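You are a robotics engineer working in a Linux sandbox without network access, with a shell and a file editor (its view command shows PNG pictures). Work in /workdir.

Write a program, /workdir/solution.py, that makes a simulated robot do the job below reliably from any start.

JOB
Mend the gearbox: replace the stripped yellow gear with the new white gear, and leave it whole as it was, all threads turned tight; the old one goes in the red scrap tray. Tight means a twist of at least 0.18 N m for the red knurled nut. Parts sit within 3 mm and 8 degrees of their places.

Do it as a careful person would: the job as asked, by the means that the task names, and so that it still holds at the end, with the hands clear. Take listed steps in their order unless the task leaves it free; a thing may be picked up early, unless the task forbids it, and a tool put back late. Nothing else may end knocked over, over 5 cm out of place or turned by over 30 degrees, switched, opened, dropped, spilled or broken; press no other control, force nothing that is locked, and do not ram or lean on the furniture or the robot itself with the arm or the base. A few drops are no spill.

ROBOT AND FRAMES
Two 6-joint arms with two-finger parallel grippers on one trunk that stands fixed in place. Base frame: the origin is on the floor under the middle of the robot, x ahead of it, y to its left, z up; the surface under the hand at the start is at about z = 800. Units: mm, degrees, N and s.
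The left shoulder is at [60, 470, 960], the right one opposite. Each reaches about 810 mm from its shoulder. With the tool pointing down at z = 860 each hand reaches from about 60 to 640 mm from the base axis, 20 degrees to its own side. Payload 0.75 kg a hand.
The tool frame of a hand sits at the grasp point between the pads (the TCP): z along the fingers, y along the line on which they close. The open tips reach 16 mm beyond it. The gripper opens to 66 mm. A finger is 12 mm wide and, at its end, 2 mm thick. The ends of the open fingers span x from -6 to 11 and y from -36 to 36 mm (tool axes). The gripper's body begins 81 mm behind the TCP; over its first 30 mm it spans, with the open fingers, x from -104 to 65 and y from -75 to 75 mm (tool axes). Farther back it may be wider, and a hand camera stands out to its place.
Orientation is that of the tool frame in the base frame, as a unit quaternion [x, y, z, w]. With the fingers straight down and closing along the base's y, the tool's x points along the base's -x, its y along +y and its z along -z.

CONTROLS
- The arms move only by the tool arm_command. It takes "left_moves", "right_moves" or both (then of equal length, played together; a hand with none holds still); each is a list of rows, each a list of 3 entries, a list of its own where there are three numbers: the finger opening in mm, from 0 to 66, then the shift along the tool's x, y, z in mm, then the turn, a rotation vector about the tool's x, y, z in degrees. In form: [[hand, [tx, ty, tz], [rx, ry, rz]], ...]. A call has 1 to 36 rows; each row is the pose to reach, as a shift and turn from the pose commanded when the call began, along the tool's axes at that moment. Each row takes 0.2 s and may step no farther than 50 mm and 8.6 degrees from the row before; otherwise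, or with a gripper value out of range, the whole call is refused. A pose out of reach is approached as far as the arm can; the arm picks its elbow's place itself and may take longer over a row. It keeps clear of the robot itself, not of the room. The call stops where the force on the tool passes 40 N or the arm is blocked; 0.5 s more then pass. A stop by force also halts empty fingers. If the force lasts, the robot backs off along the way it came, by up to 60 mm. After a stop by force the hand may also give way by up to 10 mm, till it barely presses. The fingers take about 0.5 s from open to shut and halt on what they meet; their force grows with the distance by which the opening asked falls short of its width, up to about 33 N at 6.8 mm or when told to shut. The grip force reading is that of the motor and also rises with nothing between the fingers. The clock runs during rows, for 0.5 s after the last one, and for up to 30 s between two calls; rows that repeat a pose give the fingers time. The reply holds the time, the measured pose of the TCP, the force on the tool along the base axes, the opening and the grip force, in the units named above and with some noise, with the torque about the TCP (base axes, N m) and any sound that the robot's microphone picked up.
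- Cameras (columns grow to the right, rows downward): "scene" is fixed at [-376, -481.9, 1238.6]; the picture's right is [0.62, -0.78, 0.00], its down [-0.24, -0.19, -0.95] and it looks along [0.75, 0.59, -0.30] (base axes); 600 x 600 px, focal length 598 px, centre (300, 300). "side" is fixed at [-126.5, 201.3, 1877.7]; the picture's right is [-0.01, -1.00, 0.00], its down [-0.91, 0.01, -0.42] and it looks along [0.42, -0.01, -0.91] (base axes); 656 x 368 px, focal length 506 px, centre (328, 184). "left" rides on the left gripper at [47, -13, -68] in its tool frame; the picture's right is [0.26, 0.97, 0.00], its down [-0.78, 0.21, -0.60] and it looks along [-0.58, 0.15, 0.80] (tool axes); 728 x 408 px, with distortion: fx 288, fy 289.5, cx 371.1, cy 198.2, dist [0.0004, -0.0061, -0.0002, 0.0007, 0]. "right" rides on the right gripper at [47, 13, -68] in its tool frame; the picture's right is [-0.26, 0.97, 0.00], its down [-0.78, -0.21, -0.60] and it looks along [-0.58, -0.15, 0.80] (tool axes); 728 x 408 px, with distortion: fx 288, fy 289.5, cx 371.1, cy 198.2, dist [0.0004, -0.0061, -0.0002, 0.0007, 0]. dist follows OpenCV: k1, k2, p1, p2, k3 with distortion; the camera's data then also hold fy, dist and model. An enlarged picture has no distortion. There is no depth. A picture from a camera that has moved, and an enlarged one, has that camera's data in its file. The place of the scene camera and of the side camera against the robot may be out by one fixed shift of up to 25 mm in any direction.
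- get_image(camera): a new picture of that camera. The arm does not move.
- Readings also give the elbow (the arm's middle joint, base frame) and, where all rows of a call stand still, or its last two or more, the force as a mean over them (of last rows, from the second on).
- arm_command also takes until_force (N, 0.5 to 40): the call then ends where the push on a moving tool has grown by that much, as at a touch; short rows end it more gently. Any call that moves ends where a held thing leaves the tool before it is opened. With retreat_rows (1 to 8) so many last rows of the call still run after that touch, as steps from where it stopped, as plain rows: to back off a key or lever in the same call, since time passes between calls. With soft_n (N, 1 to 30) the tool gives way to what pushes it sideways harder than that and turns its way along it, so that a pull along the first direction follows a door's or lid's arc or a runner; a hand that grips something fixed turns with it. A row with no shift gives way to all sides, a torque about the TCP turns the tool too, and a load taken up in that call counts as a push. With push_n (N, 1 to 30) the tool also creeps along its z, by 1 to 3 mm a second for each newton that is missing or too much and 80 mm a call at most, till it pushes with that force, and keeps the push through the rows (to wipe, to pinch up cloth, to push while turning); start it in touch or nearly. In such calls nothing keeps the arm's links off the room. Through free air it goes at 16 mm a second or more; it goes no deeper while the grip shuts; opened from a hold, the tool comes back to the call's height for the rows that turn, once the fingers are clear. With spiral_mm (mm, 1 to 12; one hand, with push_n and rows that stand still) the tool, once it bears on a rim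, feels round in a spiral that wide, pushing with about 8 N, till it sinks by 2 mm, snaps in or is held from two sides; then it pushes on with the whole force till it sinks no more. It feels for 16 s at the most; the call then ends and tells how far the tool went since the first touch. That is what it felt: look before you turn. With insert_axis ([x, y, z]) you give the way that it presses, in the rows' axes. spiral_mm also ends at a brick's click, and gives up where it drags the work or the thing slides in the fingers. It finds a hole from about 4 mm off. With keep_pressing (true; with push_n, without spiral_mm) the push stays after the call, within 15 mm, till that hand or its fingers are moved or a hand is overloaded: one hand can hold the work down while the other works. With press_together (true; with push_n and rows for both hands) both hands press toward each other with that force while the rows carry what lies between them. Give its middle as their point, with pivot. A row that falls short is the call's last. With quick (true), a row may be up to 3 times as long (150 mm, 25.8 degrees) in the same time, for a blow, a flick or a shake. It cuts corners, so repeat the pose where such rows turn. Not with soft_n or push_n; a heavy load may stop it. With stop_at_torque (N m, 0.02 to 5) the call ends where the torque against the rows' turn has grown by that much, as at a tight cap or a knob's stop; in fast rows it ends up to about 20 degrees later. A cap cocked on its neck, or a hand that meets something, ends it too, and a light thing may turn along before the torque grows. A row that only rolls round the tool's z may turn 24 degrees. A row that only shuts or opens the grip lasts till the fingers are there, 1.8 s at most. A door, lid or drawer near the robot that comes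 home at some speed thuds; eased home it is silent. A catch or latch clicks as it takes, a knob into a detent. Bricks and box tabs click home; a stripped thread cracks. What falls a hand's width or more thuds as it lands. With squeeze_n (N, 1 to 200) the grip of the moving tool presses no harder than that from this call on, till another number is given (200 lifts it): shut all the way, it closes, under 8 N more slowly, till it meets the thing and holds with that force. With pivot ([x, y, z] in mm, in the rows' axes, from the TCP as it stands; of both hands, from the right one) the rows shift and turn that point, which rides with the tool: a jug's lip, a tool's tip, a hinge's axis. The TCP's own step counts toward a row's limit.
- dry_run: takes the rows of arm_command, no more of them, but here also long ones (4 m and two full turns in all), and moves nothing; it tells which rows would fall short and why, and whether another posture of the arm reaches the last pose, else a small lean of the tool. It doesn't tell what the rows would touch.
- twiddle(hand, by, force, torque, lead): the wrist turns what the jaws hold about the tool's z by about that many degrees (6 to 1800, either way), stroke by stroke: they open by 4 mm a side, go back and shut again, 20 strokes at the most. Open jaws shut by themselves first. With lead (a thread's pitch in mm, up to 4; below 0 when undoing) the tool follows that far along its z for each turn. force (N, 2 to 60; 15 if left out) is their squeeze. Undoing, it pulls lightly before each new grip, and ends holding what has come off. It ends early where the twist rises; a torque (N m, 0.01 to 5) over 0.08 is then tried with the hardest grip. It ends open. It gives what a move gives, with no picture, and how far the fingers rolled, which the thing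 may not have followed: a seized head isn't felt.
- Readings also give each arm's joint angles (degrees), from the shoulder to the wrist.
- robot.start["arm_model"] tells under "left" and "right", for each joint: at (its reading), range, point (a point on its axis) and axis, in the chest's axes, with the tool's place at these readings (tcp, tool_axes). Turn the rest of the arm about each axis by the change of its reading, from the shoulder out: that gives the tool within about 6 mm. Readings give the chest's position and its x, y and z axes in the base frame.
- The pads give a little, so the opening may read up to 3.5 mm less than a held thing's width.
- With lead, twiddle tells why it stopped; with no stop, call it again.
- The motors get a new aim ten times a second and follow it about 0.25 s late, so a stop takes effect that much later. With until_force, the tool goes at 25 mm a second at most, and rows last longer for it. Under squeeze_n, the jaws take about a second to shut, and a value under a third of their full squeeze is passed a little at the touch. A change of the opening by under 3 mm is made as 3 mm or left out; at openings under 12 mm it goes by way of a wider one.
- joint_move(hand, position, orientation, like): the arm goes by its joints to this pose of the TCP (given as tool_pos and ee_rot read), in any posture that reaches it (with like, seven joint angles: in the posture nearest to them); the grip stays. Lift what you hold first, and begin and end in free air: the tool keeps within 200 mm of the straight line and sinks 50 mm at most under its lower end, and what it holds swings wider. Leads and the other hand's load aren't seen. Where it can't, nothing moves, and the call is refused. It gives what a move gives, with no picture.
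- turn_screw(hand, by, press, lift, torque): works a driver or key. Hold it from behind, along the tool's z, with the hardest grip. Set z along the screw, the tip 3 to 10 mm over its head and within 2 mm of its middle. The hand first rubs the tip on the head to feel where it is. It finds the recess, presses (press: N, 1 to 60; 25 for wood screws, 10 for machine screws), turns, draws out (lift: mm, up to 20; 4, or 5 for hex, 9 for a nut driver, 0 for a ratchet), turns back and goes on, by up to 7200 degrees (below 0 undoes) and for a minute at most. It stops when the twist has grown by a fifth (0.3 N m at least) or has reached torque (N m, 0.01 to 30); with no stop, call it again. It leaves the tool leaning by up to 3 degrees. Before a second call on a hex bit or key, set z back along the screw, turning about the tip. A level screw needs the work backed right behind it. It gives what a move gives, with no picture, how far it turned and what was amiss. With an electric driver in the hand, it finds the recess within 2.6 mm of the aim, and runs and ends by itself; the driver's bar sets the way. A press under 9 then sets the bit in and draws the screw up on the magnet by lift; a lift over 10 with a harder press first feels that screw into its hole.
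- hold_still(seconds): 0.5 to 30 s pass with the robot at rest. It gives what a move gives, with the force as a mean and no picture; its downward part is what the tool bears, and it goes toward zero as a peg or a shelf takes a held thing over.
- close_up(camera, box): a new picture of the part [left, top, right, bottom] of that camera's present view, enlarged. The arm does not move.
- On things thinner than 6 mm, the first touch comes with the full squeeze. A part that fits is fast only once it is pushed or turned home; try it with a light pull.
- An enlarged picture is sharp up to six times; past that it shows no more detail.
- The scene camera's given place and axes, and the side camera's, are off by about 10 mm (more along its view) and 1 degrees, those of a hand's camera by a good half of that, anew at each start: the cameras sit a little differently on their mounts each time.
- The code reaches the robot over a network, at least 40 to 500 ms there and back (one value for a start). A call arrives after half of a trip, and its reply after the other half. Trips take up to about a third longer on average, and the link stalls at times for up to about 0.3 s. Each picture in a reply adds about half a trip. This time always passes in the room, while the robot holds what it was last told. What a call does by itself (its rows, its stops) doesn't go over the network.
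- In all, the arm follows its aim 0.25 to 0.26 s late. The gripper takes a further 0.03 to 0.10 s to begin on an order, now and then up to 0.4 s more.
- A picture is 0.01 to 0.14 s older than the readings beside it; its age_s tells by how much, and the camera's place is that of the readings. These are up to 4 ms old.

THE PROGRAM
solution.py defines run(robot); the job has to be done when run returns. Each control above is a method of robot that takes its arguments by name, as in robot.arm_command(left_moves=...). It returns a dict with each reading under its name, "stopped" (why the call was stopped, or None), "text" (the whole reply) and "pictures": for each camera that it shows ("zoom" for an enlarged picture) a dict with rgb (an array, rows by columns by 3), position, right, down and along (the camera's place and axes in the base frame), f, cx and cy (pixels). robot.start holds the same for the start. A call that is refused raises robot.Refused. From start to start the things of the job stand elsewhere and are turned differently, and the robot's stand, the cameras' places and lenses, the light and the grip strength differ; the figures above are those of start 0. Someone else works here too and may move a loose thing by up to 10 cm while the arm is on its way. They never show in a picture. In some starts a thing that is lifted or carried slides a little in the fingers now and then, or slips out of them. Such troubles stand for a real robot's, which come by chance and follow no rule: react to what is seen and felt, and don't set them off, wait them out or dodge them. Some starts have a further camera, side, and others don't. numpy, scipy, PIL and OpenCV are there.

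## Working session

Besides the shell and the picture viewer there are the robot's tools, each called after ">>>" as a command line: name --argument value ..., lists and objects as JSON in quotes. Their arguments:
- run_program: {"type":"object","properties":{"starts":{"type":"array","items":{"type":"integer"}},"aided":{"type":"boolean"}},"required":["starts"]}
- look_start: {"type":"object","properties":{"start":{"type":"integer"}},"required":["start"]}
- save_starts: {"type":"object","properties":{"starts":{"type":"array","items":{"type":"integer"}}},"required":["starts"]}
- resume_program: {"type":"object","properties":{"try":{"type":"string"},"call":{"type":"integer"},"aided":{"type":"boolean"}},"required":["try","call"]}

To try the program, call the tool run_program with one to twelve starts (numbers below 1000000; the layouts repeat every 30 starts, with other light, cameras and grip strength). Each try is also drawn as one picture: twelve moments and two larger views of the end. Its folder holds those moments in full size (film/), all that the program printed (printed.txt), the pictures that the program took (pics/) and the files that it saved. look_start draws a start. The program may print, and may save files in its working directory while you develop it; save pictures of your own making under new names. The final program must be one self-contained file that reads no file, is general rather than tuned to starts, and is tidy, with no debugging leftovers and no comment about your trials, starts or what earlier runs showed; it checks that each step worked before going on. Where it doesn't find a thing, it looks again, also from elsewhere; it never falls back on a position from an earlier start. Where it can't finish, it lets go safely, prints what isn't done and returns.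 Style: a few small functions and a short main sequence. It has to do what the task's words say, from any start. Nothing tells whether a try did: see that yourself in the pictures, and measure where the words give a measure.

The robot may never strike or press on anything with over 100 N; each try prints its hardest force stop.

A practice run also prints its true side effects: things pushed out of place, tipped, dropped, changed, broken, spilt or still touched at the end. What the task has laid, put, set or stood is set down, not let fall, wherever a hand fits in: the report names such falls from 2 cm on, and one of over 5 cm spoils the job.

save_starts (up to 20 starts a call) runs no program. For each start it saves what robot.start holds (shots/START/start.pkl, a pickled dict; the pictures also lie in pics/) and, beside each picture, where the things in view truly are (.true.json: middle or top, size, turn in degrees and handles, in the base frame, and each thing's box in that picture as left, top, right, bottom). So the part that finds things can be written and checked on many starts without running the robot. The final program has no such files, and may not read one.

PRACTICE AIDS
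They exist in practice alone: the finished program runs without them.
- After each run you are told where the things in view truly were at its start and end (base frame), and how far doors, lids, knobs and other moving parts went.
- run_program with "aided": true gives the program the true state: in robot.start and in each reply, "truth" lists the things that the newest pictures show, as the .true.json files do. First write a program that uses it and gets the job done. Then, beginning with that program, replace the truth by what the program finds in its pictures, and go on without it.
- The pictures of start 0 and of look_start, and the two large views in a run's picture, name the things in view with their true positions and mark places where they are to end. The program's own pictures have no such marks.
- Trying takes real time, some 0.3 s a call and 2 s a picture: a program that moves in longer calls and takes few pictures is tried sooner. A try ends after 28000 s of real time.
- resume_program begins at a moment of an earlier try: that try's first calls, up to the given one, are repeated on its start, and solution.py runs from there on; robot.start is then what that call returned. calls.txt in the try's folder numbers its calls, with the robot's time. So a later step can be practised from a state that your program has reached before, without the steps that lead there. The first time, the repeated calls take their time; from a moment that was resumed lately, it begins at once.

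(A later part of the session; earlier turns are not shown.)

View /workdir/view/a.png

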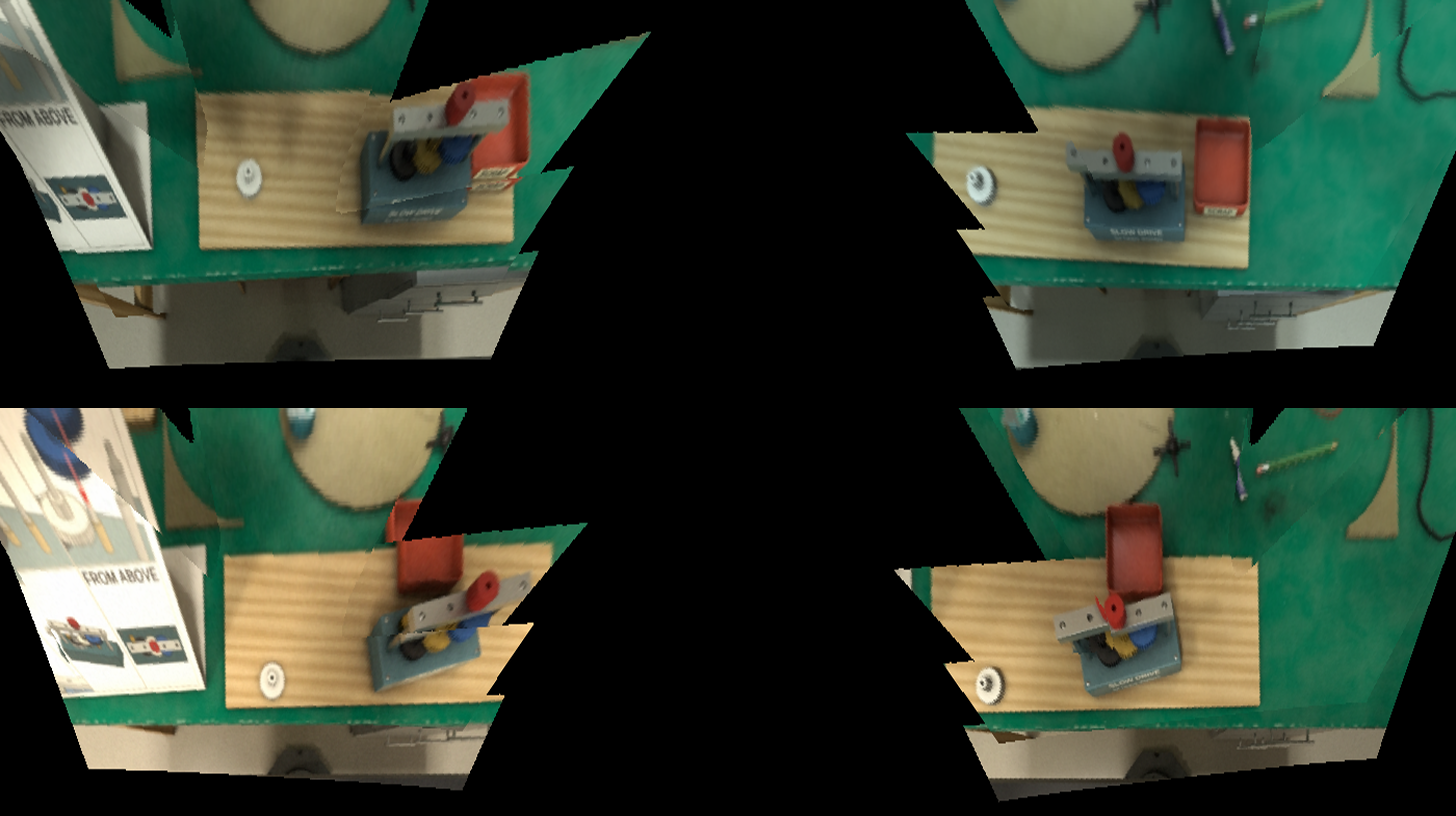

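```bash
cd /workdir; awk '$1>=187 && $1<=260' runs/023_start25/log.txt | grep -vE "spots|level" | cut -c1-140 | head -50; echo; for s in 15 16 17 18 19 21 23 25 27 29; do echo -n "$s touches: "; awk '/feel_onto off/{n=0} /touch/{n++} /feel_onto ->/{printf "%d ",n}' runs/023_start$s/log.txt; echo -n " twist: "; grep twist runs/023_start$s/log.txt | awk '{printf "%s ",$3}'; echo; done
```

```text
187   find -> white 0.86 (451.5 275.3 813.2 y-16.3 t1.2) d[-0.5 -0.7  3.2]
190   find -> white 0.89 (449.8 274.7 813.1 y-16.9 t1.1) d[-0.2  0.7 -0.2]
194   reach_round -> part (449.8 274.7 813.1 y-16.9 t0.0) tool (450.1 268.8 828.8 y88.0 t14.9) T(444 273 809 y-91 t0 @194)
196   move err [-1.9  0.8 -3.5  0.3  0.4 -0.1] F[-3.   0.8 -1.4] M0.02 w43.4 slack 124
197  take -> F[ 1.5 -0.4  0. ] M0.00 w43.4
197  slip_on white
202   find -> white 0.32 (363.4 -11.0 922.8 y160.7 t1.0) d[-1.2 -0.9  1.2]
203   find -> white 0.49 (362.2 -10.1 924.3 y174.8 t4.4) d[-2.4  0.   2.8]
203   held white (-0.7 -2.9 16.8 y104.8 t14.9) change [ 0.  0.  0. -0.  0.  0.]
203   find -> box 0.83 (365.0 0.2 806.9 y-106.6 t0.5) d[ 1.   2.7 -2.1]
206   feel_onto off [-1.   0.4  3.5  0.2  0.1 -0.1]
207    touch [-0.1  0.  -0.8 -0.1 -0.  -0.1] F[ 0.6 -2.2  1. ] M-0.03 w43.4
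208    touch [ 0.8 -0.6 -1.1 -0.3 -0.2 -0.1] F[ 3.4 -6.2  2.1] M0.02 w43.4
209    touch [ 0.9 -0.7 -1.  -0.6 -0.3  0.1] F[ 6.2 -8.7  4.2] M-0.01 w43.4
210    touch [-0.1  0.  -1.  -0.4 -0.1  0.1] F[ 3.9 -5.1  3.1] M-0.02 w43.4
211    touch [-0.2  0.1 -1.  -0.4 -0.1  0.1] F[ 5.7 -7.7  3.4] M-0.02 w43.4
212    touch [-0.2  0.6  0.  -0.1 -0.2 -0. ] F[-0.7  1.2  0.3] M0.03 w43.4
213    touch [-0.5  1.1 -0.9 -0.1 -0.  -0.1] F[ 2.1 -1.1  0.8] M-0.07 w43.4
214    touch [ 0.8 -0.3 -0.7 -0.3 -0.3  0.2] F[ 2.7 -2.1  0.7] M-0.04 w43.4
215    touch [-0.1 -0.5 -0.9 -0.3 -0.2 -0.1] F[ 3.2 -4.6 -0.4] M0.03 w42.9
216    touch [-1.2  0.9 -0.8 -0.3 -0.3 -0.1] F[0.2 0.8 1.3] M-0.06 w42.9
216   feel_onto -> False
217   move err [-1.1  1.7  0.5  0.5  0.1 -0.4] F[-2.5  4.  -1.7] M-0.10 w42.9 slack 51
217   set_down white ground (419.7 196.1 809.0 y91.3 t0.0)
221    find -> white 0.30 (407.9 199.0 924.4 y68.0 t0.8) d[-0.7  1.1  1. ]
222    find -> white 0.29 (407.9 199.0 924.6 y68.0 t0.8) d[-0.8  1.1  1.2]
222    held white (-0.7 -2.9 16.8 y104.8 t14.9) change [ 0.  0.  0. -0.  0.  0.]
224    move err [ 1.5 -1.5  6.9 -0.5 -0.1 -0.1] F[-2.3  1.5  7.2] M0.09 w42.9 slack 93
225    release -> (419.6 188.3 812.2 y60.7 t1.1)
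228    find -> white 0.92 (421.3 198.1 811.6 y82.9 t1.2) d[-0.7  0.1  2.3]
228   MISSING None [('slip_on', 1075)]
228  take white left tool (424.1 197.0 828.1 y157.9 t0.0) T(419 194 809 y-21 t0 @228)
232   find -> white 0.90 (423.2 196.4 811.7 y53.5 t0.5) d[1.2 0.4 0.2]
235   find -> white 0.93 (421.5 196.3 811.8 y82.8 t0.3) d[-0.5  0.3  0.1]
240   reach_round -> part (421.5 196.3 811.8 y52.8 t0.0) tool (423.8 195.2 828.8 y157.6 t0.2) T(419 194 809 y-21 t0 @240)
242   move err [-0.1 -0.  -1.   0.1  0.1  0.1] F[ 3.9 -2.6 -1.5] M0.02 w43.4 slack 131
242  take -> F[ 3.9 -2.6 -1.5] M0.02 w43.4
242  slip_on white
246   find -> white 0.87 (367.0 -6.2 920.7 y178.3 t0.6) d[0.8 0.1 0.1]
246   held white (3.3 0.0 17.0 y105.1 t0.3) change [-0.3 -0.7 -0.1  0.1  0.2  0.3]
246   find -> box 0.85 (369.2 -0.2 812.3 y-105.6 t0.6) d[ 3.6 -1.3  3.3]
248   feel_onto off [-0.7 -0.4  2.8  0.2  0.1 -0.1]
249    touch [-0.1 -0.5 -4.4 -0.2 -0.2  0.1] F[ 4.7 -7.4  1.1] M-0.13 w43.4
249   feel_onto -> True
250   move err [-0.4 -2.3 33.3 -2.  -0.8  0.3] F[-11.7  17.4  19.3] M-0.02 w43.4 slack 29
251   release -> (368.6 -2.3 858.6 y149.5 t1.0)
254   find -> box 0.87 (367.4 0.2 808.3 y-105.8 t0.2) d[-0.5 -0.2 -0.7]
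255   find -> white 0.78 (367.8 0.1 852.4 y-88.8 t0.4) d[ 0.   0.1 -0.6]
255   check_mounted -> white -0.6 T(364 -1 853 y75 t0 @255) T(364 -1 809 y-107 t0 @255)
255  done: fit the white gear

15 touches: 1 1 1 1 1  twist: 0.09 0.04 0.07 0.30 0.36 0.41 
16 touches: 1 1 2 1 6  twist: 0.06 0.09 0.09 0.31 0.36 0.40 0.34 0.34 0.23 0.14 0.41 
17 touches: 2 1 1 3 1  twist: 0.12 0.12 0.05 0.37 0.43 
18 touches: 2 2 1 1 1  twist: 0.08 0.06 0.09 0.31 0.33 0.38 0.46 
19 touches: 1 1 1 2 1  twist: 0.09 0.08 0.09 0.29 0.32 0.31 0.28 0.18 0.35 0.39 0.49 
21 touches: 4 6 1 1 3  twist: 0.06 0.08 0.07 0.29 0.34 0.37 0.40 
23 touches: 1 1 1 1 4  twist: 0.12 0.07 0.09 0.30 0.31 0.27 0.12 0.25 0.30 0.43 0.42 
25 touches: 10 1 1 2 1 1  twist: 0.08 0.07 0.08 0.18 0.29 0.28 0.34 0.37 0.41 
27 touches: 2 1 2 2 3  twist: 0.08 0.08 0.11 0.22 0.26 0.30 0.34 0.34 0.41 0.47 
29 touches: 1 1 1 1 2  twist: 0.09 0.11 0.09 0.31 0.32 0.43 0.49 
```

```bash
cd /workdir && wc -l src/*.py && cat mk.sh
```

```text
  149 src/a_geo.py
  110 src/b_parts.py
  182 src/c_see.py
  243 src/d_arm.py
  559 src/e_job.py
   97 src/z_debug.py
 1340 total
cd /workdir
if [ "$1" = final ]; then cat src/[a-y]_*.py > solution.py; else cat src/*.py > solution.py; fi
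python3 -m py_compile solution.py && wc -l solution.py
```

```bash
cd /workdir && cat src/a_geo.py src/b_parts.py
```

```text
"""Mend the gearbox: take it apart, scrap the yellow gear, fit the white one and build it up again.

Things are found by colour and then measured by fitting their edges in the hand cameras' pictures.
Units are mm and degrees; poses are 4 x 4 matrices in the base frame.
"""
from collections import namedtuple

import cv2
import numpy as np
from numpy.linalg import inv, norm
from scipy.spatial import ConvexHull
from scipy.spatial.transform import Rotation


class Missing(Exception):
    """Things are not as they were thought to be; if one is named, it has to be looked for round a place."""

    def __init__(self, name=None, place=None):
        self.name, self.place = name, place


class Stuck(Exception):
    """The job cannot go on."""


# ---------------------------------------------------------------- poses

def pose(shift=(0, 0, 0), turn=(0, 0, 0)):
    m = np.eye(4)
    m[:3, :3], m[:3, 3] = Rotation.from_rotvec(turn, degrees=True).as_matrix(), shift
    return m


def flat(x, y, z, yaw=0.0):
    return pose((x, y, z), (0, 0, yaw))


def up(height):
    return pose((0, 0, height))


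def spin(yaw):
    return pose(turn=(0, 0, yaw))


def from_axes(axes, shift):
    return pose(shift, Rotation.from_matrix(np.transpose(axes)).as_rotvec(degrees=True))


def turn_of(m):
    return Rotation.from_matrix(m[:3, :3]).as_rotvec(degrees=True)


def yaw_of(m):
    return np.degrees(np.arctan2(m[1, 0], m[0, 0]))


def tilt_of(m):
    return np.degrees(np.arccos(np.clip(m[2, 2], -1, 1)))


def gap_between(a, b):
    """Shift and turn that take pose a to pose b."""
    return np.r_[b[:3, 3] - a[:3, 3], turn_of(b @ inv(a))]


def wrap(angle, period=360.0):
    return (angle + period / 2) % period - period / 2


def apply(m, points):
    return np.asarray(points, float) @ m[:3, :3].T + m[:3, 3]


def unit(v):
    return v / (norm(v, axis=-1, keepdims=True) + 1e-9)


def circle(radius, z, x=0.0, y=0.0, n=24):
    a = np.arange(n) * 2 * np.pi / n
    return np.c_[x + radius * np.cos(a), y + radius * np.sin(a), np.full(n, z)]


def lattice(xs, ys, zs):
    return np.stack(np.meshgrid(xs, ys, zs, indexing='ij'), -1).reshape(-1, 3).astype(float)


def span(half, step):
    return np.arange(-(half // step), half // step + 1) * step


# ---------------------------------------------------------------- shapes

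class Shape:
    """Edge samples to look for, and convex solids that hide what lies behind them."""

    def __init__(self, *solids):
        self.edges = np.zeros((0, 9))       # point, tangent, outward radius of a rounded edge
        self.solids, self.planes = [], []
        for points in solids:
            self.solid(points)

    def line(self, a, b, bulge=(0, 0, 0), step=2.0):
        a, b = np.array(a, float), np.array(b, float)
        n = max(1, round(norm(b - a) / step))
        points = a + (np.arange(n)[:, None] + 0.5) / n * (b - a)
        self.edges = np.r_[self.edges, np.c_[points, np.tile(np.r_[unit(b - a), bulge], (n, 1))]]

    def loop(self, points, step=2.0):
        for a, b in zip(points, np.roll(points, -1, 0)):
            self.line(a, b, step=step)

    def solid(self, points):
        self.solids.append(points)
        self.planes.append(np.unique(ConvexHull(points).equations.round(5), axis=0))

    def drum(self, radius, z0, z1, x=0.0):
        self.solid(np.r_[circle(radius, z0, x, n=16), circle(radius, z1, x, n=16)])

    def rod(self, radius, z0, z1, x=0.0):
        for side in (1, -1):
            self.line((x, 0, z0), (x, 0, z1), (0, 0, side * radius), 1.5)
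        self.drum(radius, z0, z1, x)

    def add(self, other, place):
        points, tangents, bulge = np.split(other.edges, 3, 1)
        turn = place[:3, :3].T
        self.edges = np.r_[self.edges, np.c_[apply(place, points), tangents @ turn, bulge @ turn]]
        for points in other.solids:
            self.solid(apply(place, points))
        return self

    def outline(self, eye):
        """The edge points and tangents that show from the eye; a rounded edge does only as a silhouette."""
        points, tangents, bulge = np.split(self.edges, 3, 1)
        side = np.cross(tangents, unit(points - eye))
        radius = norm(bulge, axis=1)
        facing = np.sum((unit(side) + tangents) * unit(bulge), 1)
        shows = (norm(side, axis=1) > 0.25) & ((radius == 0) | (np.abs(facing) > 0.72))
        points = points + unit(side) * (np.sign(facing) * radius)[:, None]
        for planes in self.planes:
            start = points @ planes[:, :3].T + planes[:, 3] + 0.35
            rate = (eye - points) @ planes[:, :3].T
            t = -start / np.where(np.abs(rate) < 1e-9, 1e-9, rate)
            shows &= np.where(rate < 0, t, 0).max(1).clip(0) >= np.where(rate >= 0, t, 1).min(1).clip(None, 1)
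        return points[shows], tangents[shows]

    def clearance(self, points):
        return min((points @ planes[:, :3].T + planes[:, 3]).max(1).min() for planes in self.planes)


# ---------------------------------------------------------------- what the things look like

def finger_edges(opening):
    s = Shape()
    for k in (1, -1):
        for a, b, step in (((8, -0.1, 15.55), (-1.26, -0.1, 15.55), 0.8), ((-1.26, -0.1, 15.55), (-17.42, 4.32, -30), 1.6),
                           ((8.7, 2.13, 15), (14.84, 14.96, -15), 1.6)):
            s.line(*(np.array([a, b]) + [0, opening / 2, 0]) * [1, k, 1], step=step)
    return s


def finger_solids(opening):
    finger = np.r_[lattice((-1.3, 8.7), (0, 2), 15.5), lattice((-12, 15), (3, 15), -15),
                   lattice((-20, 20), (5, 26), -38), lattice((-26, 27), (6, 32), -62)]
    return [(finger + [0, opening / 2, 0]) * [1, k, 1] for k in (1, -1)]


def hand_shape(opening):
    return Shape(*finger_solids(opening), lattice((-35, 35), (-76, 76), (-200, -76)),
                 lattice((-104, 0), (-30, 30), (-200, -81)), lattice((25, 65), (-28, 28), (-200, -55)))


def housing_shape():
    s = Shape(np.r_[lattice((-82, 82), (-37, 37), 33), lattice((-85, 85), (-37, 37), (2, 30)),
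                    lattice((-82, 82), (-40, 40), (2, 30))])
    for k in (1, -1):
        s.line((-80, 37 * k, 30), (80, 37 * k, 30), (0, 2.12 * k, 2.12))
        s.line((82 * k, -35, 30), (82 * k, 35, 30), (2.12 * k, 0, 2.12))
        s.rod(6, 35, 71, 68 * k)
        s.loop(circle(5.9, 71.3, 68 * k), 3)
        for j in (1, -1):
            s.loop(circle(3, 33.6, 77 * k, 32 * j, 16))
            s.line((82 * k, 37 * j, 8), (82 * k, 37 * j, 28), (2.12 * k, 2.12 * j, 0))
    for x, z0, z1 in ((-68, 72, 80.5), (-30, 54, 79.5), (0, 45, 90), (30, 54, 80.5), (68, 72, 80.5)):
        s.rod(3, z0, z1 - 1.2, x)
        s.loop(circle(2.1, z1, x, n=12))
    s.rod(5, 35, 43, 0)
    s.rod(5, 35, 52, 30)
    return s


def box_shape(x, y, z):
    s = Shape(lattice((-x, x), (-y, y), (0, z)))
    for level in (0, z):
        s.loop([(x, y, level), (-x, y, level), (-x, -y, level), (x, -y, level)])
    return s


def bar_shape():
    s = box_shape(79, 11.1, 9)
    for x in (-68, -30, 0, 30, 68):
        s.loop(circle(3.7, 9, x, n=16))
    return s


def cogs(n, root, tip, root_width, tip_width, z):
    r = np.array([root, tip, tip, root])
    a = np.arange(n)[:, None] * 2 * np.pi / n + np.array([-root_width, -tip_width, tip_width, root_width]) / r / 2
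    return np.stack([r * np.cos(a), r * np.sin(a), np.full(a.shape, z)], -1).reshape(-1, 3)


def nut_shape():
    s = Shape()
    for z in (4, 16):
        s.loop(cogs(24, 13, 13.5, 2.63, 0.9, z))
    s.loop(circle(3.3, 16))
    s.drum(13.3, 4, 16)
    return s


def gear_shape(top):
    s = Shape()
    for z in (0, 8):
        s.loop(cogs(36, 21.25, 23.75, 2.7, 1.17, z), 1.5)
    s.loop(top, 1.5)
    s.loop(circle(3.3, 18))
    s.drum(23.3, 0, 7.9)
    s.drum(7.3, 8, 17.9)
    return s


DOWN = pose(turn=(0, 180, 0))


def grips(height, leans=(0,), yaws=(0,), pad=3.0):
    """Tool poses in a part's frame that put the pads on its sides."""
    return [spin(yaw) @ pose((0, 0, height - 12), (0, lean, 0)) @ DOWN @ pose((-pad, 0, -12))
            for lean in leans for yaw in yaws]


# size: half length, half width and the height at which the outline is widest; pitch: the angle between teeth;
# width: what the grip reads on it; seat and tips: its place on the housing and the heights of what goes through it
Kind = namedtuple('Kind', 'shape colour size pitch width grips seat tips', defaults=[None] * 5)
PINION_GEAR, HUB_GEAR = gear_shape(cogs(12, 6.22, 8.72, 2.35, 1.24, 18)), gear_shape(circle(6.95, 18))
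GEAR_SIZE, GEAR_GRIPS = (23, 23, 7), grips(16.5, span(20, 5), (0, 15))
KINDS = {
    'board': Kind(None, 'wood', (300, 100, 0)),
    'housing': Kind(housing_shape(), 'slate', (85, 40, 24)),
    'tray': Kind(box_shape(50, 55, 22), 'red', (50, 55, 17)),
    'black': Kind(PINION_GEAR, None, GEAR_SIZE, 30, seat=flat(-30, 0, 35)),
    'yellow': Kind(PINION_GEAR, 'yellow', GEAR_SIZE, 30, 43.5, GEAR_GRIPS, flat(0, 0, 44, 15), (90,)),
    'white': Kind(PINION_GEAR, 'grey', GEAR_SIZE, 30, 43.5, GEAR_GRIPS, flat(0, 0, 44, 15), (90,)),
    'blue': Kind(HUB_GEAR, 'blue', GEAR_SIZE, 10, 43.5, GEAR_GRIPS, flat(30, 0, 53, 15), (80.5,)),
    'bar': Kind(bar_shape(), 'grey', (79, 11, 7), None, 21.4, grips(17, span(10, 5), (0, 180)), flat(0, 0, 72), (90, 80.5)),
    'nut': Kind(nut_shape(), 'red', (13.5, 13.5, 11), 15, 25.5, grips(19.5, span(10, 5), (0, 15), 0), flat(0, 0, 81), (90,)),
}
BOARD_Z, BOARD_THICKNESS, TRAY_FLOOR = 809.0, 9.0, 4.0
NUT_RISE, NUT_LEAD = 6.0, 1.0       # how far over its seat the nut leaves its thread; how far it rises in a turn
```

```bash
cd /workdir && cat src/c_see.py
```

```text
# ---------------------------------------------------------------- pictures

WOOD = np.array([0.13, -0.32])      # log(red / green) and log(blue / green); the other tints are relative to it
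TINTS = {'wood': (0, 0), 'mat': (-1.0, 0.05), 'grey': (-0.135, 0.25), 'slate': (-0.41, 0.36), 'blue': (-0.56, 0.74),
         'yellow': (0.03, -0.36), 'red': (0.6, 0.08)}
CELL = 2.0
CELLS = np.stack(np.meshgrid(np.arange(130, 670, CELL), np.arange(-700, 700, CELL), indexing='ij'), -1)


class View:
    """One picture with its lens and the camera's pose."""

    def __init__(self, picture, at, wood=WOOD):
        self.at, self.back, self.wood = at, inv(at), wood
        self.focal = np.array([picture['f'], picture.get('fy', picture['f'])])
        self.centre = np.array([picture['cx'], picture['cy']]) - 0.5
        self.dist = np.array(picture.get('dist', np.zeros(5)), float)
        self.rgb = cv2.GaussianBlur(picture['rgb'].astype(np.float32), (0, 0), 0.8)
        self.smooth = np.sqrt(self.rgb + 8)
        self.tint = np.log((self.rgb[..., ::2] + 6) / (self.rgb[..., 1:2] + 6))
        self.size = np.array(self.rgb.shape[1::-1])
        self.clear = np.pad(np.ones(self.size[::-1] - 6, np.uint8), 3)

    def project(self, points):
        points = apply(self.back, points)
        xy = points[..., :2] / np.maximum(points[..., 2:], 1)
        x, y = np.moveaxis(xy.clip(-2, 2), -1, 0)
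        k1, k2, p1, p2, k3 = self.dist
        r = x * x + y * y
        gain = r * (k1 + r * (k2 + r * k3))
        bend = np.stack([x * gain + 2 * p1 * x * y + p2 * (r + 2 * x * x),
                         y * gain + 2 * p2 * x * y + p1 * (r + 2 * y * y)], -1)
        return (xy + bend) * self.focal + self.centre

    def index(self, pixels):
        u, v = np.moveaxis((pixels + 0.5).clip(0, self.size - 1).astype(int), -1, 0)
        return v, u

    def block(self, place, solids):
        """Leave out the part of the picture that some solids cover."""
        for points in solids:
            hull = cv2.convexHull(self.project(apply(place, points)).astype(np.int32))
            cv2.fillConvexPoly(self.clear, hull, 0)
            cv2.polylines(self.clear, [hull], True, 0, 9)
        return self

    def balance(self):
        """The tint of the plywood in this picture."""
        tints, wood = self.tint[self.rgb.max(2) > 90], WOOD
        for width in (0.1, 0.07, 0.05, 0.05, 0.05, 0.05):
            wood = np.average(tints, 0, np.exp(-0.5 * (norm(tints - wood, axis=1) / width) ** 2) + 1e-12)
        return wood

    def colours(self, points):
        """For each colour, which of the points show it."""
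        at = self.index(self.project(points))
        nearest = np.argmin([norm(self.tint[at] - self.wood - tint, axis=-1) for tint in TINTS.values()], 0)
        seen = (self.clear[at] > 0) & (self.rgb[at].max(-1) > 40)
        return {name: seen & (nearest == k) for k, name in enumerate(TINTS)}

    def edges(self, shape, place):
        """The edge points of a shape that show here, their pixels, and the directions across the edge."""
        points, tangents = shape.outline((inv(place) @ self.at)[:3, 3])
        pixels = self.project(apply(place, points))
        along = unit(self.project(apply(place, points + 0.2 * tangents)) - pixels)
        shows = self.clear[self.index(pixels)] > 0
        return points[shows], pixels[shows], along[shows, ::-1] * [1, -1]

    def match(self, pixels, normals, reach):
        """For each sample, the offset along its normal to the likeliest edge, and that edge's strength."""
        steps = span(np.ceil(reach) + 2, 0.5)
        spots = pixels[:, None] + steps[:, None] * normals[:, None]
        along = normals[:, None, ::-1] * [1, -1]
        before, on, after = (cv2.remap(self.smooth, (spots + k * along).astype(np.float32), None, cv2.INTER_LINEAR,
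                                       borderMode=cv2.BORDER_REPLICATE) for k in (-1, 0, 1))
        profile = (before + on + after) / 3
        across = norm(profile[:, 2:] - profile[:, :-2], axis=2)
        aslant = norm(after - before, axis=2)[:, 1:-1] / 2
        peak = (across[:, 1:-1] >= across[:, 2:]) & (across[:, 1:-1] > across[:, :-2])
        strength = (across - aslant).clip(0)[:, 1:-1] * peak * self.clear[self.index(spots[:, 2:-2])]
        best = np.argmax(np.sqrt(strength) * np.exp(-1.5 * (steps[2:-2] / reach) ** 2), 1)
        rows = np.arange(len(best))
        a, b, c = (across[rows, best + k] for k in range(3))
        return steps[best + 2] + 0.25 * (c - a) / np.maximum(2 * b - a - c, 1e-6) * peak[rows, best], strength[rows, best]

    def edge_maps(self, slack):
        """For eight directions: whether an edge across that direction lies within `slack` pixels."""
        blur = cv2.GaussianBlur(self.smooth, (0, 0), 0.8)
        gx, gy = (cv2.Sobel(blur, cv2.CV_32F, *d) / 8 for d in ((1, 0), (0, 1)))
        xx, yy, xy = ((a * b).sum(2) for a, b in ((gx, gx), (gy, gy), (gx, gy)))
        size, angle = (xx + yy) / (xx + yy + 0.25 ** 2), np.arctan2(2 * xy, xx - yy)
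        disc = cv2.getStructuringElement(cv2.MORPH_ELLIPSE, (2 * slack + 1,) * 2)
        maps = [cv2.dilate(size * np.cos(angle - np.float32(k * np.pi / 4)).clip(0) ** 4, disc) for k in range(8)]
        return np.where(self.clear, [cv2.blur(m, (slack + 1, slack + 1)) for m in maps], 0.3)


def search(view, shape, places, shifts, slack=2, keep=6):
    """The few best of all `places` moved by all `shifts`, by the edges under their outline."""
    maps, found = view.edge_maps(slack), []
    for place in places:
        points, _, normals = view.edges(shape, place)
        if len(points) < 20:
            continue
        some = np.linspace(0, len(points) - 1, min(len(points), 200)).astype(int)
        way = np.round(np.arctan2(normals[some, 1], normals[some, 0]) * 8 / np.pi).astype(int) % 8
        pixels = view.project(apply(place, points[some]) + shifts[:, None])
        weight = 1 / np.sqrt(np.bincount(way)[way] + 5)
        score = maps[(way, *view.index(pixels))] @ weight / weight.sum()
        for _ in range(3):
            best = np.argmax(score)
            found.append((score[best], pose(shifts[best]) @ place))
            score[norm(pixels - pixels[best], axis=2).mean(1) < 2 * slack] = -1
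    return [place for _, place in sorted(found, key=lambda f: -f[0])[:keep]]


def fit(views, shape, place, spread):
    """Move a shape till its edges lie on the pictures' edges; returns the share of them found, and its place.

    `spread` tells how far it may shift along its axes and turn about them.
    """
    start, prior = place, np.diag(1.0 / np.square(spread))
    for reach in (6, 4, 3, 2, 1.5):
        rows = []
        for view in views:
            points, pixels, normals = view.edges(shape, place)
            if len(points) < 20:
                return 0.0, place
            gap, strength = view.match(pixels, normals, reach)
            moved = [view.project(apply(place @ pose(d[:3], d[3:]), points)) for d in np.eye(6) * 0.01]
            rows.append(np.c_[np.sum((moved - pixels) * normals, 2).T / 0.01, gap, strength / (strength + 0.15)])
        rows = np.concatenate(rows)
        slopes, gaps, weights = rows[:, :6], rows[:, 6], rows[:, 7]
        pull, step = prior @ gap_between(np.eye(4), inv(place) @ start), np.zeros(6)
        for scale in np.geomspace(reach, reach / 3, 6):
            w = weights / (1 + ((gaps - slopes @ step) / scale) ** 2) ** 2 * min(1, 150 / len(rows)) / (2 * scale) ** 2
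            step = np.linalg.solve(slopes.T * w @ slopes + prior, slopes.T * w @ gaps + pull)
        place = place @ pose(step[:3], step[3:])
    return np.mean((np.abs(gaps - slopes @ step) < 1.0) & (weights > 0.3)), place


def find(views, shape, places, shifts, spread, slack=2):
    """The share of edges found and the place of the best fit near any of `places` moved by any of `shifts`."""
    fits = [fit(views, shape, place, spread) for place in search(views[0], shape, places, shifts, slack)]
    return max(fits, key=lambda f: f[0], default=(0.0, places[0]))


def ground_plan(views, z):
    """For each colour, the cells at height z that show it in any view."""
    seen = [view.colours(np.dstack([CELLS, np.full(CELLS.shape[:2], z)])) for view in views]
    return {name: np.any([s[name] for s in seen], 0) for name in TINTS}


def beyond(kind, points):
    """How far points (in a thing's frame) lie outside its footprint."""
    x, y, _ = kind.size
    return norm(points[..., :2], axis=-1) - x if kind.pitch else (np.abs(points[..., :2]) - [x, y]).max(-1)


def colour_spots(views, kind, z, near=None, radius=0.0):
    """Places at height z where a thing's colour fills its footprint and ends there, best first."""
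    plan = ground_plan(views, z + kind.size[2])
    own = plan[kind.colour].astype(np.float32)
    ground = (plan['wood'] | plan['mat']) * (1 - own)
    steps = span(np.hypot(*kind.size[:2]) + 16, CELL)
    yaws = [0] if kind.pitch else np.arange(0, 180, 200 / max(kind.size[0], 40))
    best, turn = np.zeros(own.shape), np.zeros(own.shape)
    for yaw in yaws:
        out = beyond(kind, apply(spin(-yaw), lattice(steps, steps, 0))).reshape(len(steps), -1)
        inner, ring = out < 0, (out > 4) & (out < 14)
        score = (cv2.filter2D(own - 0.5 * ground, -1, inner / inner.sum())
                 + cv2.filter2D(0.3 * ground - own, -1, ring / ring.sum()))
        best, turn = np.maximum(best, score), np.where(score > best, yaw, turn)
    if near is not None:
        best[norm(CELLS - near[:2, 3], axis=2) > radius] = 0
    spots = []
    while best.max() > 0.3 and len(spots) < 3:
        at = np.unravel_index(np.argmax(best), best.shape)
        spots.append((best[at], flat(*CELLS[at], z, turn[at])))
        best[norm(CELLS - CELLS[at], axis=2) < 1.5 * kind.size[0]] = 0
    return spots
```

```bash
cd /workdir && cat src/d_arm.py
```

```text
# ---------------------------------------------------------------- arms

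JOINTS = [0, 1, 3, 4, 5, 6]
PLAY = np.array([0.25, 0.65, 0.37, 0.08, 0.17, 0.18])      # how far a joint's aim must lead it before it moves
WRIST, STRETCH = 200.0, 602.0       # from the tool back to the wrist; the most from shoulder to wrist
TRAVEL_Z, SWEEP = 938.0, 112.0      # the height at which the tool clears all parts; the radius of the turning hand
PITCHES = (10, 28, -6)
Shot = namedtuple('Shot', 'picture read width')


class Chain:
    """An arm's kinematics."""

    def __init__(self, model, chest):
        self.home = np.array(model['at'])[JOINTS]
        self.axes = unit(np.array(model['axis'])[JOINTS])
        self.points = np.array(model['point'])[JOINTS] + chest
        self.tool = from_axes(model['tool_axes'], np.add(model['tcp'], chest))
        self.signs = np.r_[np.ones(5), np.sign(self.axes[5] @ self.tool[:3, 2])]     # the roll counts about the tool's z
        self.home, self.axes = self.home * self.signs, self.axes * self.signs[:, None]

    def forward(self, q):
        """The tool's pose and how it changes with each joint."""
        m, axes, points = np.eye(4), [], []
        for axis, point, angle in zip(self.axes, self.points, q - self.home):
            axes.append(m[:3, :3] @ axis)
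            points.append(apply(m, point))
            m = m @ pose(point, axis * angle) @ pose(-point)
        m = m @ self.tool
        return m, np.c_[np.radians(np.cross(axes, m[:3, 3] - np.array(points))), axes].T

    def inverse(self, goal, q):
        q = np.array(q, float)
        for _ in range(40):
            m, slope = self.forward(q)
            step = np.linalg.solve(slope.T @ slope + 1e-3 * np.eye(6), slope.T @ gap_between(m, goal))
            q += step / max(1, np.abs(step).max() / 15)
            q[2] = max(q[2], 12)
            if np.abs(step).max() < 1e-3:
                break
        return q


class Arm:
    """One arm. Its joints have play and droop, and its hand leans and lies off from what the motors read."""

    def __init__(self, robot, side):
        self.robot, self.side, self.sign, self.opening = robot, side, 1 if side == 'left' else -1, 66.0
        self.chain = Chain(robot.start['arm_model'][side], robot.start['chest position'])
        self.shoulder = self.chain.points[1]
        self.lean, self.rise, self.droop, self.trust = np.zeros(3), 0.0, np.zeros(6), 0.0
        self.eye, self.wood, self.levelled = None, WOOD, False
        self.load, self.held = None, None       # the part in the fingers and its pose in the tool's frame
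        self.note(robot.start)
        self.aim = self.q.copy()

    def note(self, reply):
        turn = Rotation.from_quat(reply[self.side + '_ee_rot']).as_rotvec(degrees=True)
        self.read = pose(reply[self.side + '_tool_pos'], turn)
        self.width, self.twist = reply[self.side + '_grip_width'], -self.read[:3, 2] @ reply[self.side + '_moment']
        q = np.array(reply[self.side + '_joint angles'])[JOINTS] * self.chain.signs
        m, slope = self.chain.forward(q)
        w = 1 / np.repeat([0.1, 0.05], 3) ** 2
        self.q = q + np.linalg.solve(slope.T * w @ slope + np.eye(6) / 0.04 ** 2, slope.T * w @ gap_between(m, self.read))

    def heading(self, m):
        """The direction from the shoulder to the wrist when the tool is at m."""
        x, y, _ = apply(m, (0, 0, -WRIST)) - self.shoulder
        return np.degrees(np.arctan2(y, x))

    def corrected(self, m, sign=1):
        lean = apply(spin(self.heading(m)), sign * self.lean)
        return pose(m[:3, 3] + (0, 0, sign * self.rise), lean) @ pose(turn=turn_of(m))

    @property
    def tool(self):
        return self.corrected(self.read)

    def level(self, housing):
        """Correct the hand's lean and height by a sight of the housing, which stands level on the board."""
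        seen = inv(self.tool) @ housing
        self.lean += apply(spin(-self.heading(self.read)), np.degrees(np.cross(housing[:3, 2], (0, 0, 1))))
        self.rise += BOARD_Z - (self.tool @ seen)[2, 3]
        self.levelled = True
        return self.tool @ seen

    def slack(self, m):
        """How much reach is left with the tool at m."""
        return STRETCH - norm(apply(self.corrected(m, -1), (0, 0, -WRIST)) - self.shoulder)

    def within_reach(self, m):
        while self.slack(m) < 2:
            m = pose(apply(spin(self.heading(m)), (-3, 0, 0))) @ m
        return m

    def command(self, rows, aim, **options):
        """Play rows that leave the joints aiming at `aim`; tells whether they ran to their end."""
        reply = self.robot.arm_command(**{self.side + '_moves': rows}, **options)
        self.note(reply)
        self.aim = aim
        if reply['stopped'] or np.abs(aim - self.q).max() > 6:
            self.aim, self.trust = self.q.copy(), 0.0
        if self.load and self.width < KINDS[self.load].width - 6:
            lost, self.load = self.load, None
            raise Missing(lost, self.tool @ self.held)
        return not reply['stopped']

    def send(self, aims):
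        for k in range(0, len(aims), 36):
            start = inv(self.chain.forward(self.aim)[0])
            rows = [start @ self.chain.forward(q)[0] for q in aims[k:k + 36]]
            if not self.command([[self.opening, m[:3, 3].tolist(), turn_of(m).tolist()] for m in rows], aims[k:k + 36][-1]):
                return False
        return True

    def path_to(self, goal, step):
        """Joint angles along the straight way to a pose, and each step's share of it; long steps ease off at the end."""
        goal, start = self.corrected(goal, -1), self.chain.forward(self.q)[0]
        roll = np.clip(wrap(self.chain.inverse(goal, self.q)[5]), -172, 172) - self.q[5]
        way = gap_between(start, goal @ spin(-roll))
        n = int(max(1, norm(way[:3]) / step, (norm(way[3:]) + abs(roll)) / 6) + 1)
        path, shares = [self.q], np.r_[np.arange(n), [n - 0.45, n - 0.12] if step > 9 else [], n] / n
        for k in shares[1:]:
            m = pose(start[:3, 3] + k * way[:3], k * way[3:]) @ pose(turn=turn_of(start)) @ spin(k * roll)
            path.append(self.chain.inverse(m, path[-1]))
        return np.array(path), np.diff(shares)

    def move(self, goal, step=25.0, free=True):
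        """Go straight to a pose, each joint's aim leading it by its play. Moves in free air measure the droop."""
        path, shares = self.path_to(goal, step)
        lead = PLAY * np.clip(np.diff(path, axis=0) / shares[:, None] / 0.06, -1, 1)
        aims = [path[0] + lead[0], *(path[1:] + lead), *[path[-1] + lead[-1]] * 2, path[-1]]
        done = self.send([q + self.droop for q in aims])
        if done and free:
            self.trust = min(self.trust * np.exp(-np.abs(path[-1] - path[0])[:3].max() / 15) + 1, 3)
            self.droop += (np.abs(self.q - path[0]) > 0.05) * (path[-1] - self.q).clip(-2, 2) / (self.trust + 0.25)
        return done

    def settle(self, goal, within, tries=4):
        for _ in range(tries):
            if norm(gap_between(self.tool, goal) * [1, 1, 0.7, 0.5, 0.5, 0.5]) > within:
                self.move(goal, 8)

    def travel(self, goal):
        """Up over the things on the bench, across, and down."""
        z = max(TRAVEL_Z, self.tool[2, 3], goal[2, 3])
        ways = [self.tool, goal] if norm(gap_between(self.tool, goal) * [1, 1, 0, 1, 1, 1]) > 15 else []
        for m in [up(z - m[2, 3]) @ m for m in ways] + [goal]:
            m = self.within_reach(m)
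            if norm(gap_between(self.tool, m)) > 8 and not any(self.move(m) for _ in range(3)):
                raise Stuck(f'the {self.side} arm is blocked')

    def overview(self, pitch, y=170):
        """A high pose on the arm's own side whose picture's rows run along the bench."""
        return pose((250, self.sign * y, 1070), (0, -pitch, 0)) @ spin(-self.sign * 15) @ DOWN

    def facing(self, place, distance, yaw=0):
        """A pose from which the camera sees a place past the fingers and their load, from as steeply as it can."""
        outward, eye = spin(self.heading(place @ DOWN)), (0.33, -0.65 * self.sign, -1) if self.load else (0.22, 0, -1)
        for swing in range(0, 60, 5):
            m = (pose(place[:3, 3]) @ outward @ pose(turn=(0, -swing, 0)) @ inv(outward) @ spin(yaw) @ DOWN
                 @ pose(distance * np.array(eye)) @ spin(self.sign * 15) @ pose(-self.eye[:3, 3]))
            if self.slack(m) > 15:
                break
        return m

    def rest(self):
        self.travel(flat(220, self.sign * 380, 1110) @ DOWN)

    def grip(self, opening):
        self.opening = opening
        self.command([[opening, [0, 0, 0], [0, 0, 0]]] * 2, self.aim)

    def release(self):
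        name, self.load = self.load, None
        self.grip(KINDS[name].width + 19)
        return self.tool @ self.held

    def roll(self, angle, step=23.0, **options):
        n = int(abs(angle) / step) + 1
        rows = [[self.opening, [0, 0, 0], [0, 0, angle * k / n]] for k in range(1, n + 1)]
        return self.command(rows + rows[-1:] * 3, self.aim + [0, 0, 0, 0, 0, angle], **options)

    def twists(self, count):
        """Roll on in small steps; yields the twist that each one took."""
        for _ in range(count):
            self.roll(4)
            yield self.twist

    def shot(self, viewpoint=None):
        if viewpoint is not None:
            self.travel(viewpoint)
        return Shot(self.robot.get_image(camera=self.side)['pictures'][self.side], self.read, self.width)

    def calibrate(self, shots):
        """Find where the camera truly sits, from the fingers in its pictures, and how it shows the plywood."""
        for picture, read, width in shots:
            view = View(picture, from_axes([picture[k] for k in ('right', 'down', 'along')], picture['position']))
            shifts = lattice(span(16, 1.4), span(12, 1.4), span(18, 2)) @ view.at[:3, :3].T
            share, tool = find([view], finger_edges(width), [read], shifts, (8, 8, 8, 0.3, 0.3, 0.3), 3)
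            if share > 0.85:
                self.eye, self.wood = inv(tool) @ view.at, view.balance()
                return
        raise Stuck(f'the {self.side} camera does not show its fingers')

    def view(self, shot):
        tool = self.corrected(shot.read)
        view = View(shot.picture, tool @ self.eye, self.wood).block(tool, finger_solids(shot.width))
        view.shot = shot
        return view

    def close_up(self, view, shape, place):
        pixels = view.project(apply(place, shape.edges[:, :3]))
        box = np.r_[(pixels.min(0) - 22).clip(0, view.size - 40), (pixels.max(0) + 22).clip(40, view.size)]
        picture = self.robot.close_up(camera=self.side, box=box.astype(int).tolist())['pictures']['zoom']
        return self.view(view.shot._replace(picture=picture))

    def look(self, viewpoint=None):
        """A picture, with the fingers and what they hold left out; it also shows how that lies in them now."""
        view = self.view(self.shot(viewpoint))
        if self.load:
            kind = KINDS[self.load]
            for half, leans in ((4, [0]), (14, span(18, 6))):
                shifts = lattice(span(half, 1), span(1, 1), span(half, 1)) @ self.tool[:3, :3].T
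                guesses = [self.tool @ pose((0, 0, 12), (0, lean, 0)) @ up(-12) @ self.held for lean in leans]
                share, place = measure(self, view, kind, guesses, shifts, 4)
                if share > 0.6:
                    self.held = inv(self.tool) @ place
                    break
            view.block(self.tool @ self.held, kind.shape.solids)
        return view


def measure(arm, view, kind, guesses, shifts, tilt):
    """Fit a part near some guesses; a round part gets an enlarged picture too, and the nearest yaw that suits its teeth."""
    guess = guesses[len(guesses) // 2]
    views = [view, arm.close_up(view, kind.shape, guess)] if kind.pitch else [view]
    places = [m @ spin(yaw) for m in guesses for yaw in (np.arange(0, kind.pitch, 2.5) if kind.pitch else span(4, 2))]
    share, place = find(views, kind.shape, places, shifts, (6, 6, 6, tilt if kind.pitch else 0.2, tilt, 5))
    yaw = yaw_of(inv(guess) @ place)
    return share, place @ spin(wrap(yaw, kind.pitch or 360) - yaw)
```

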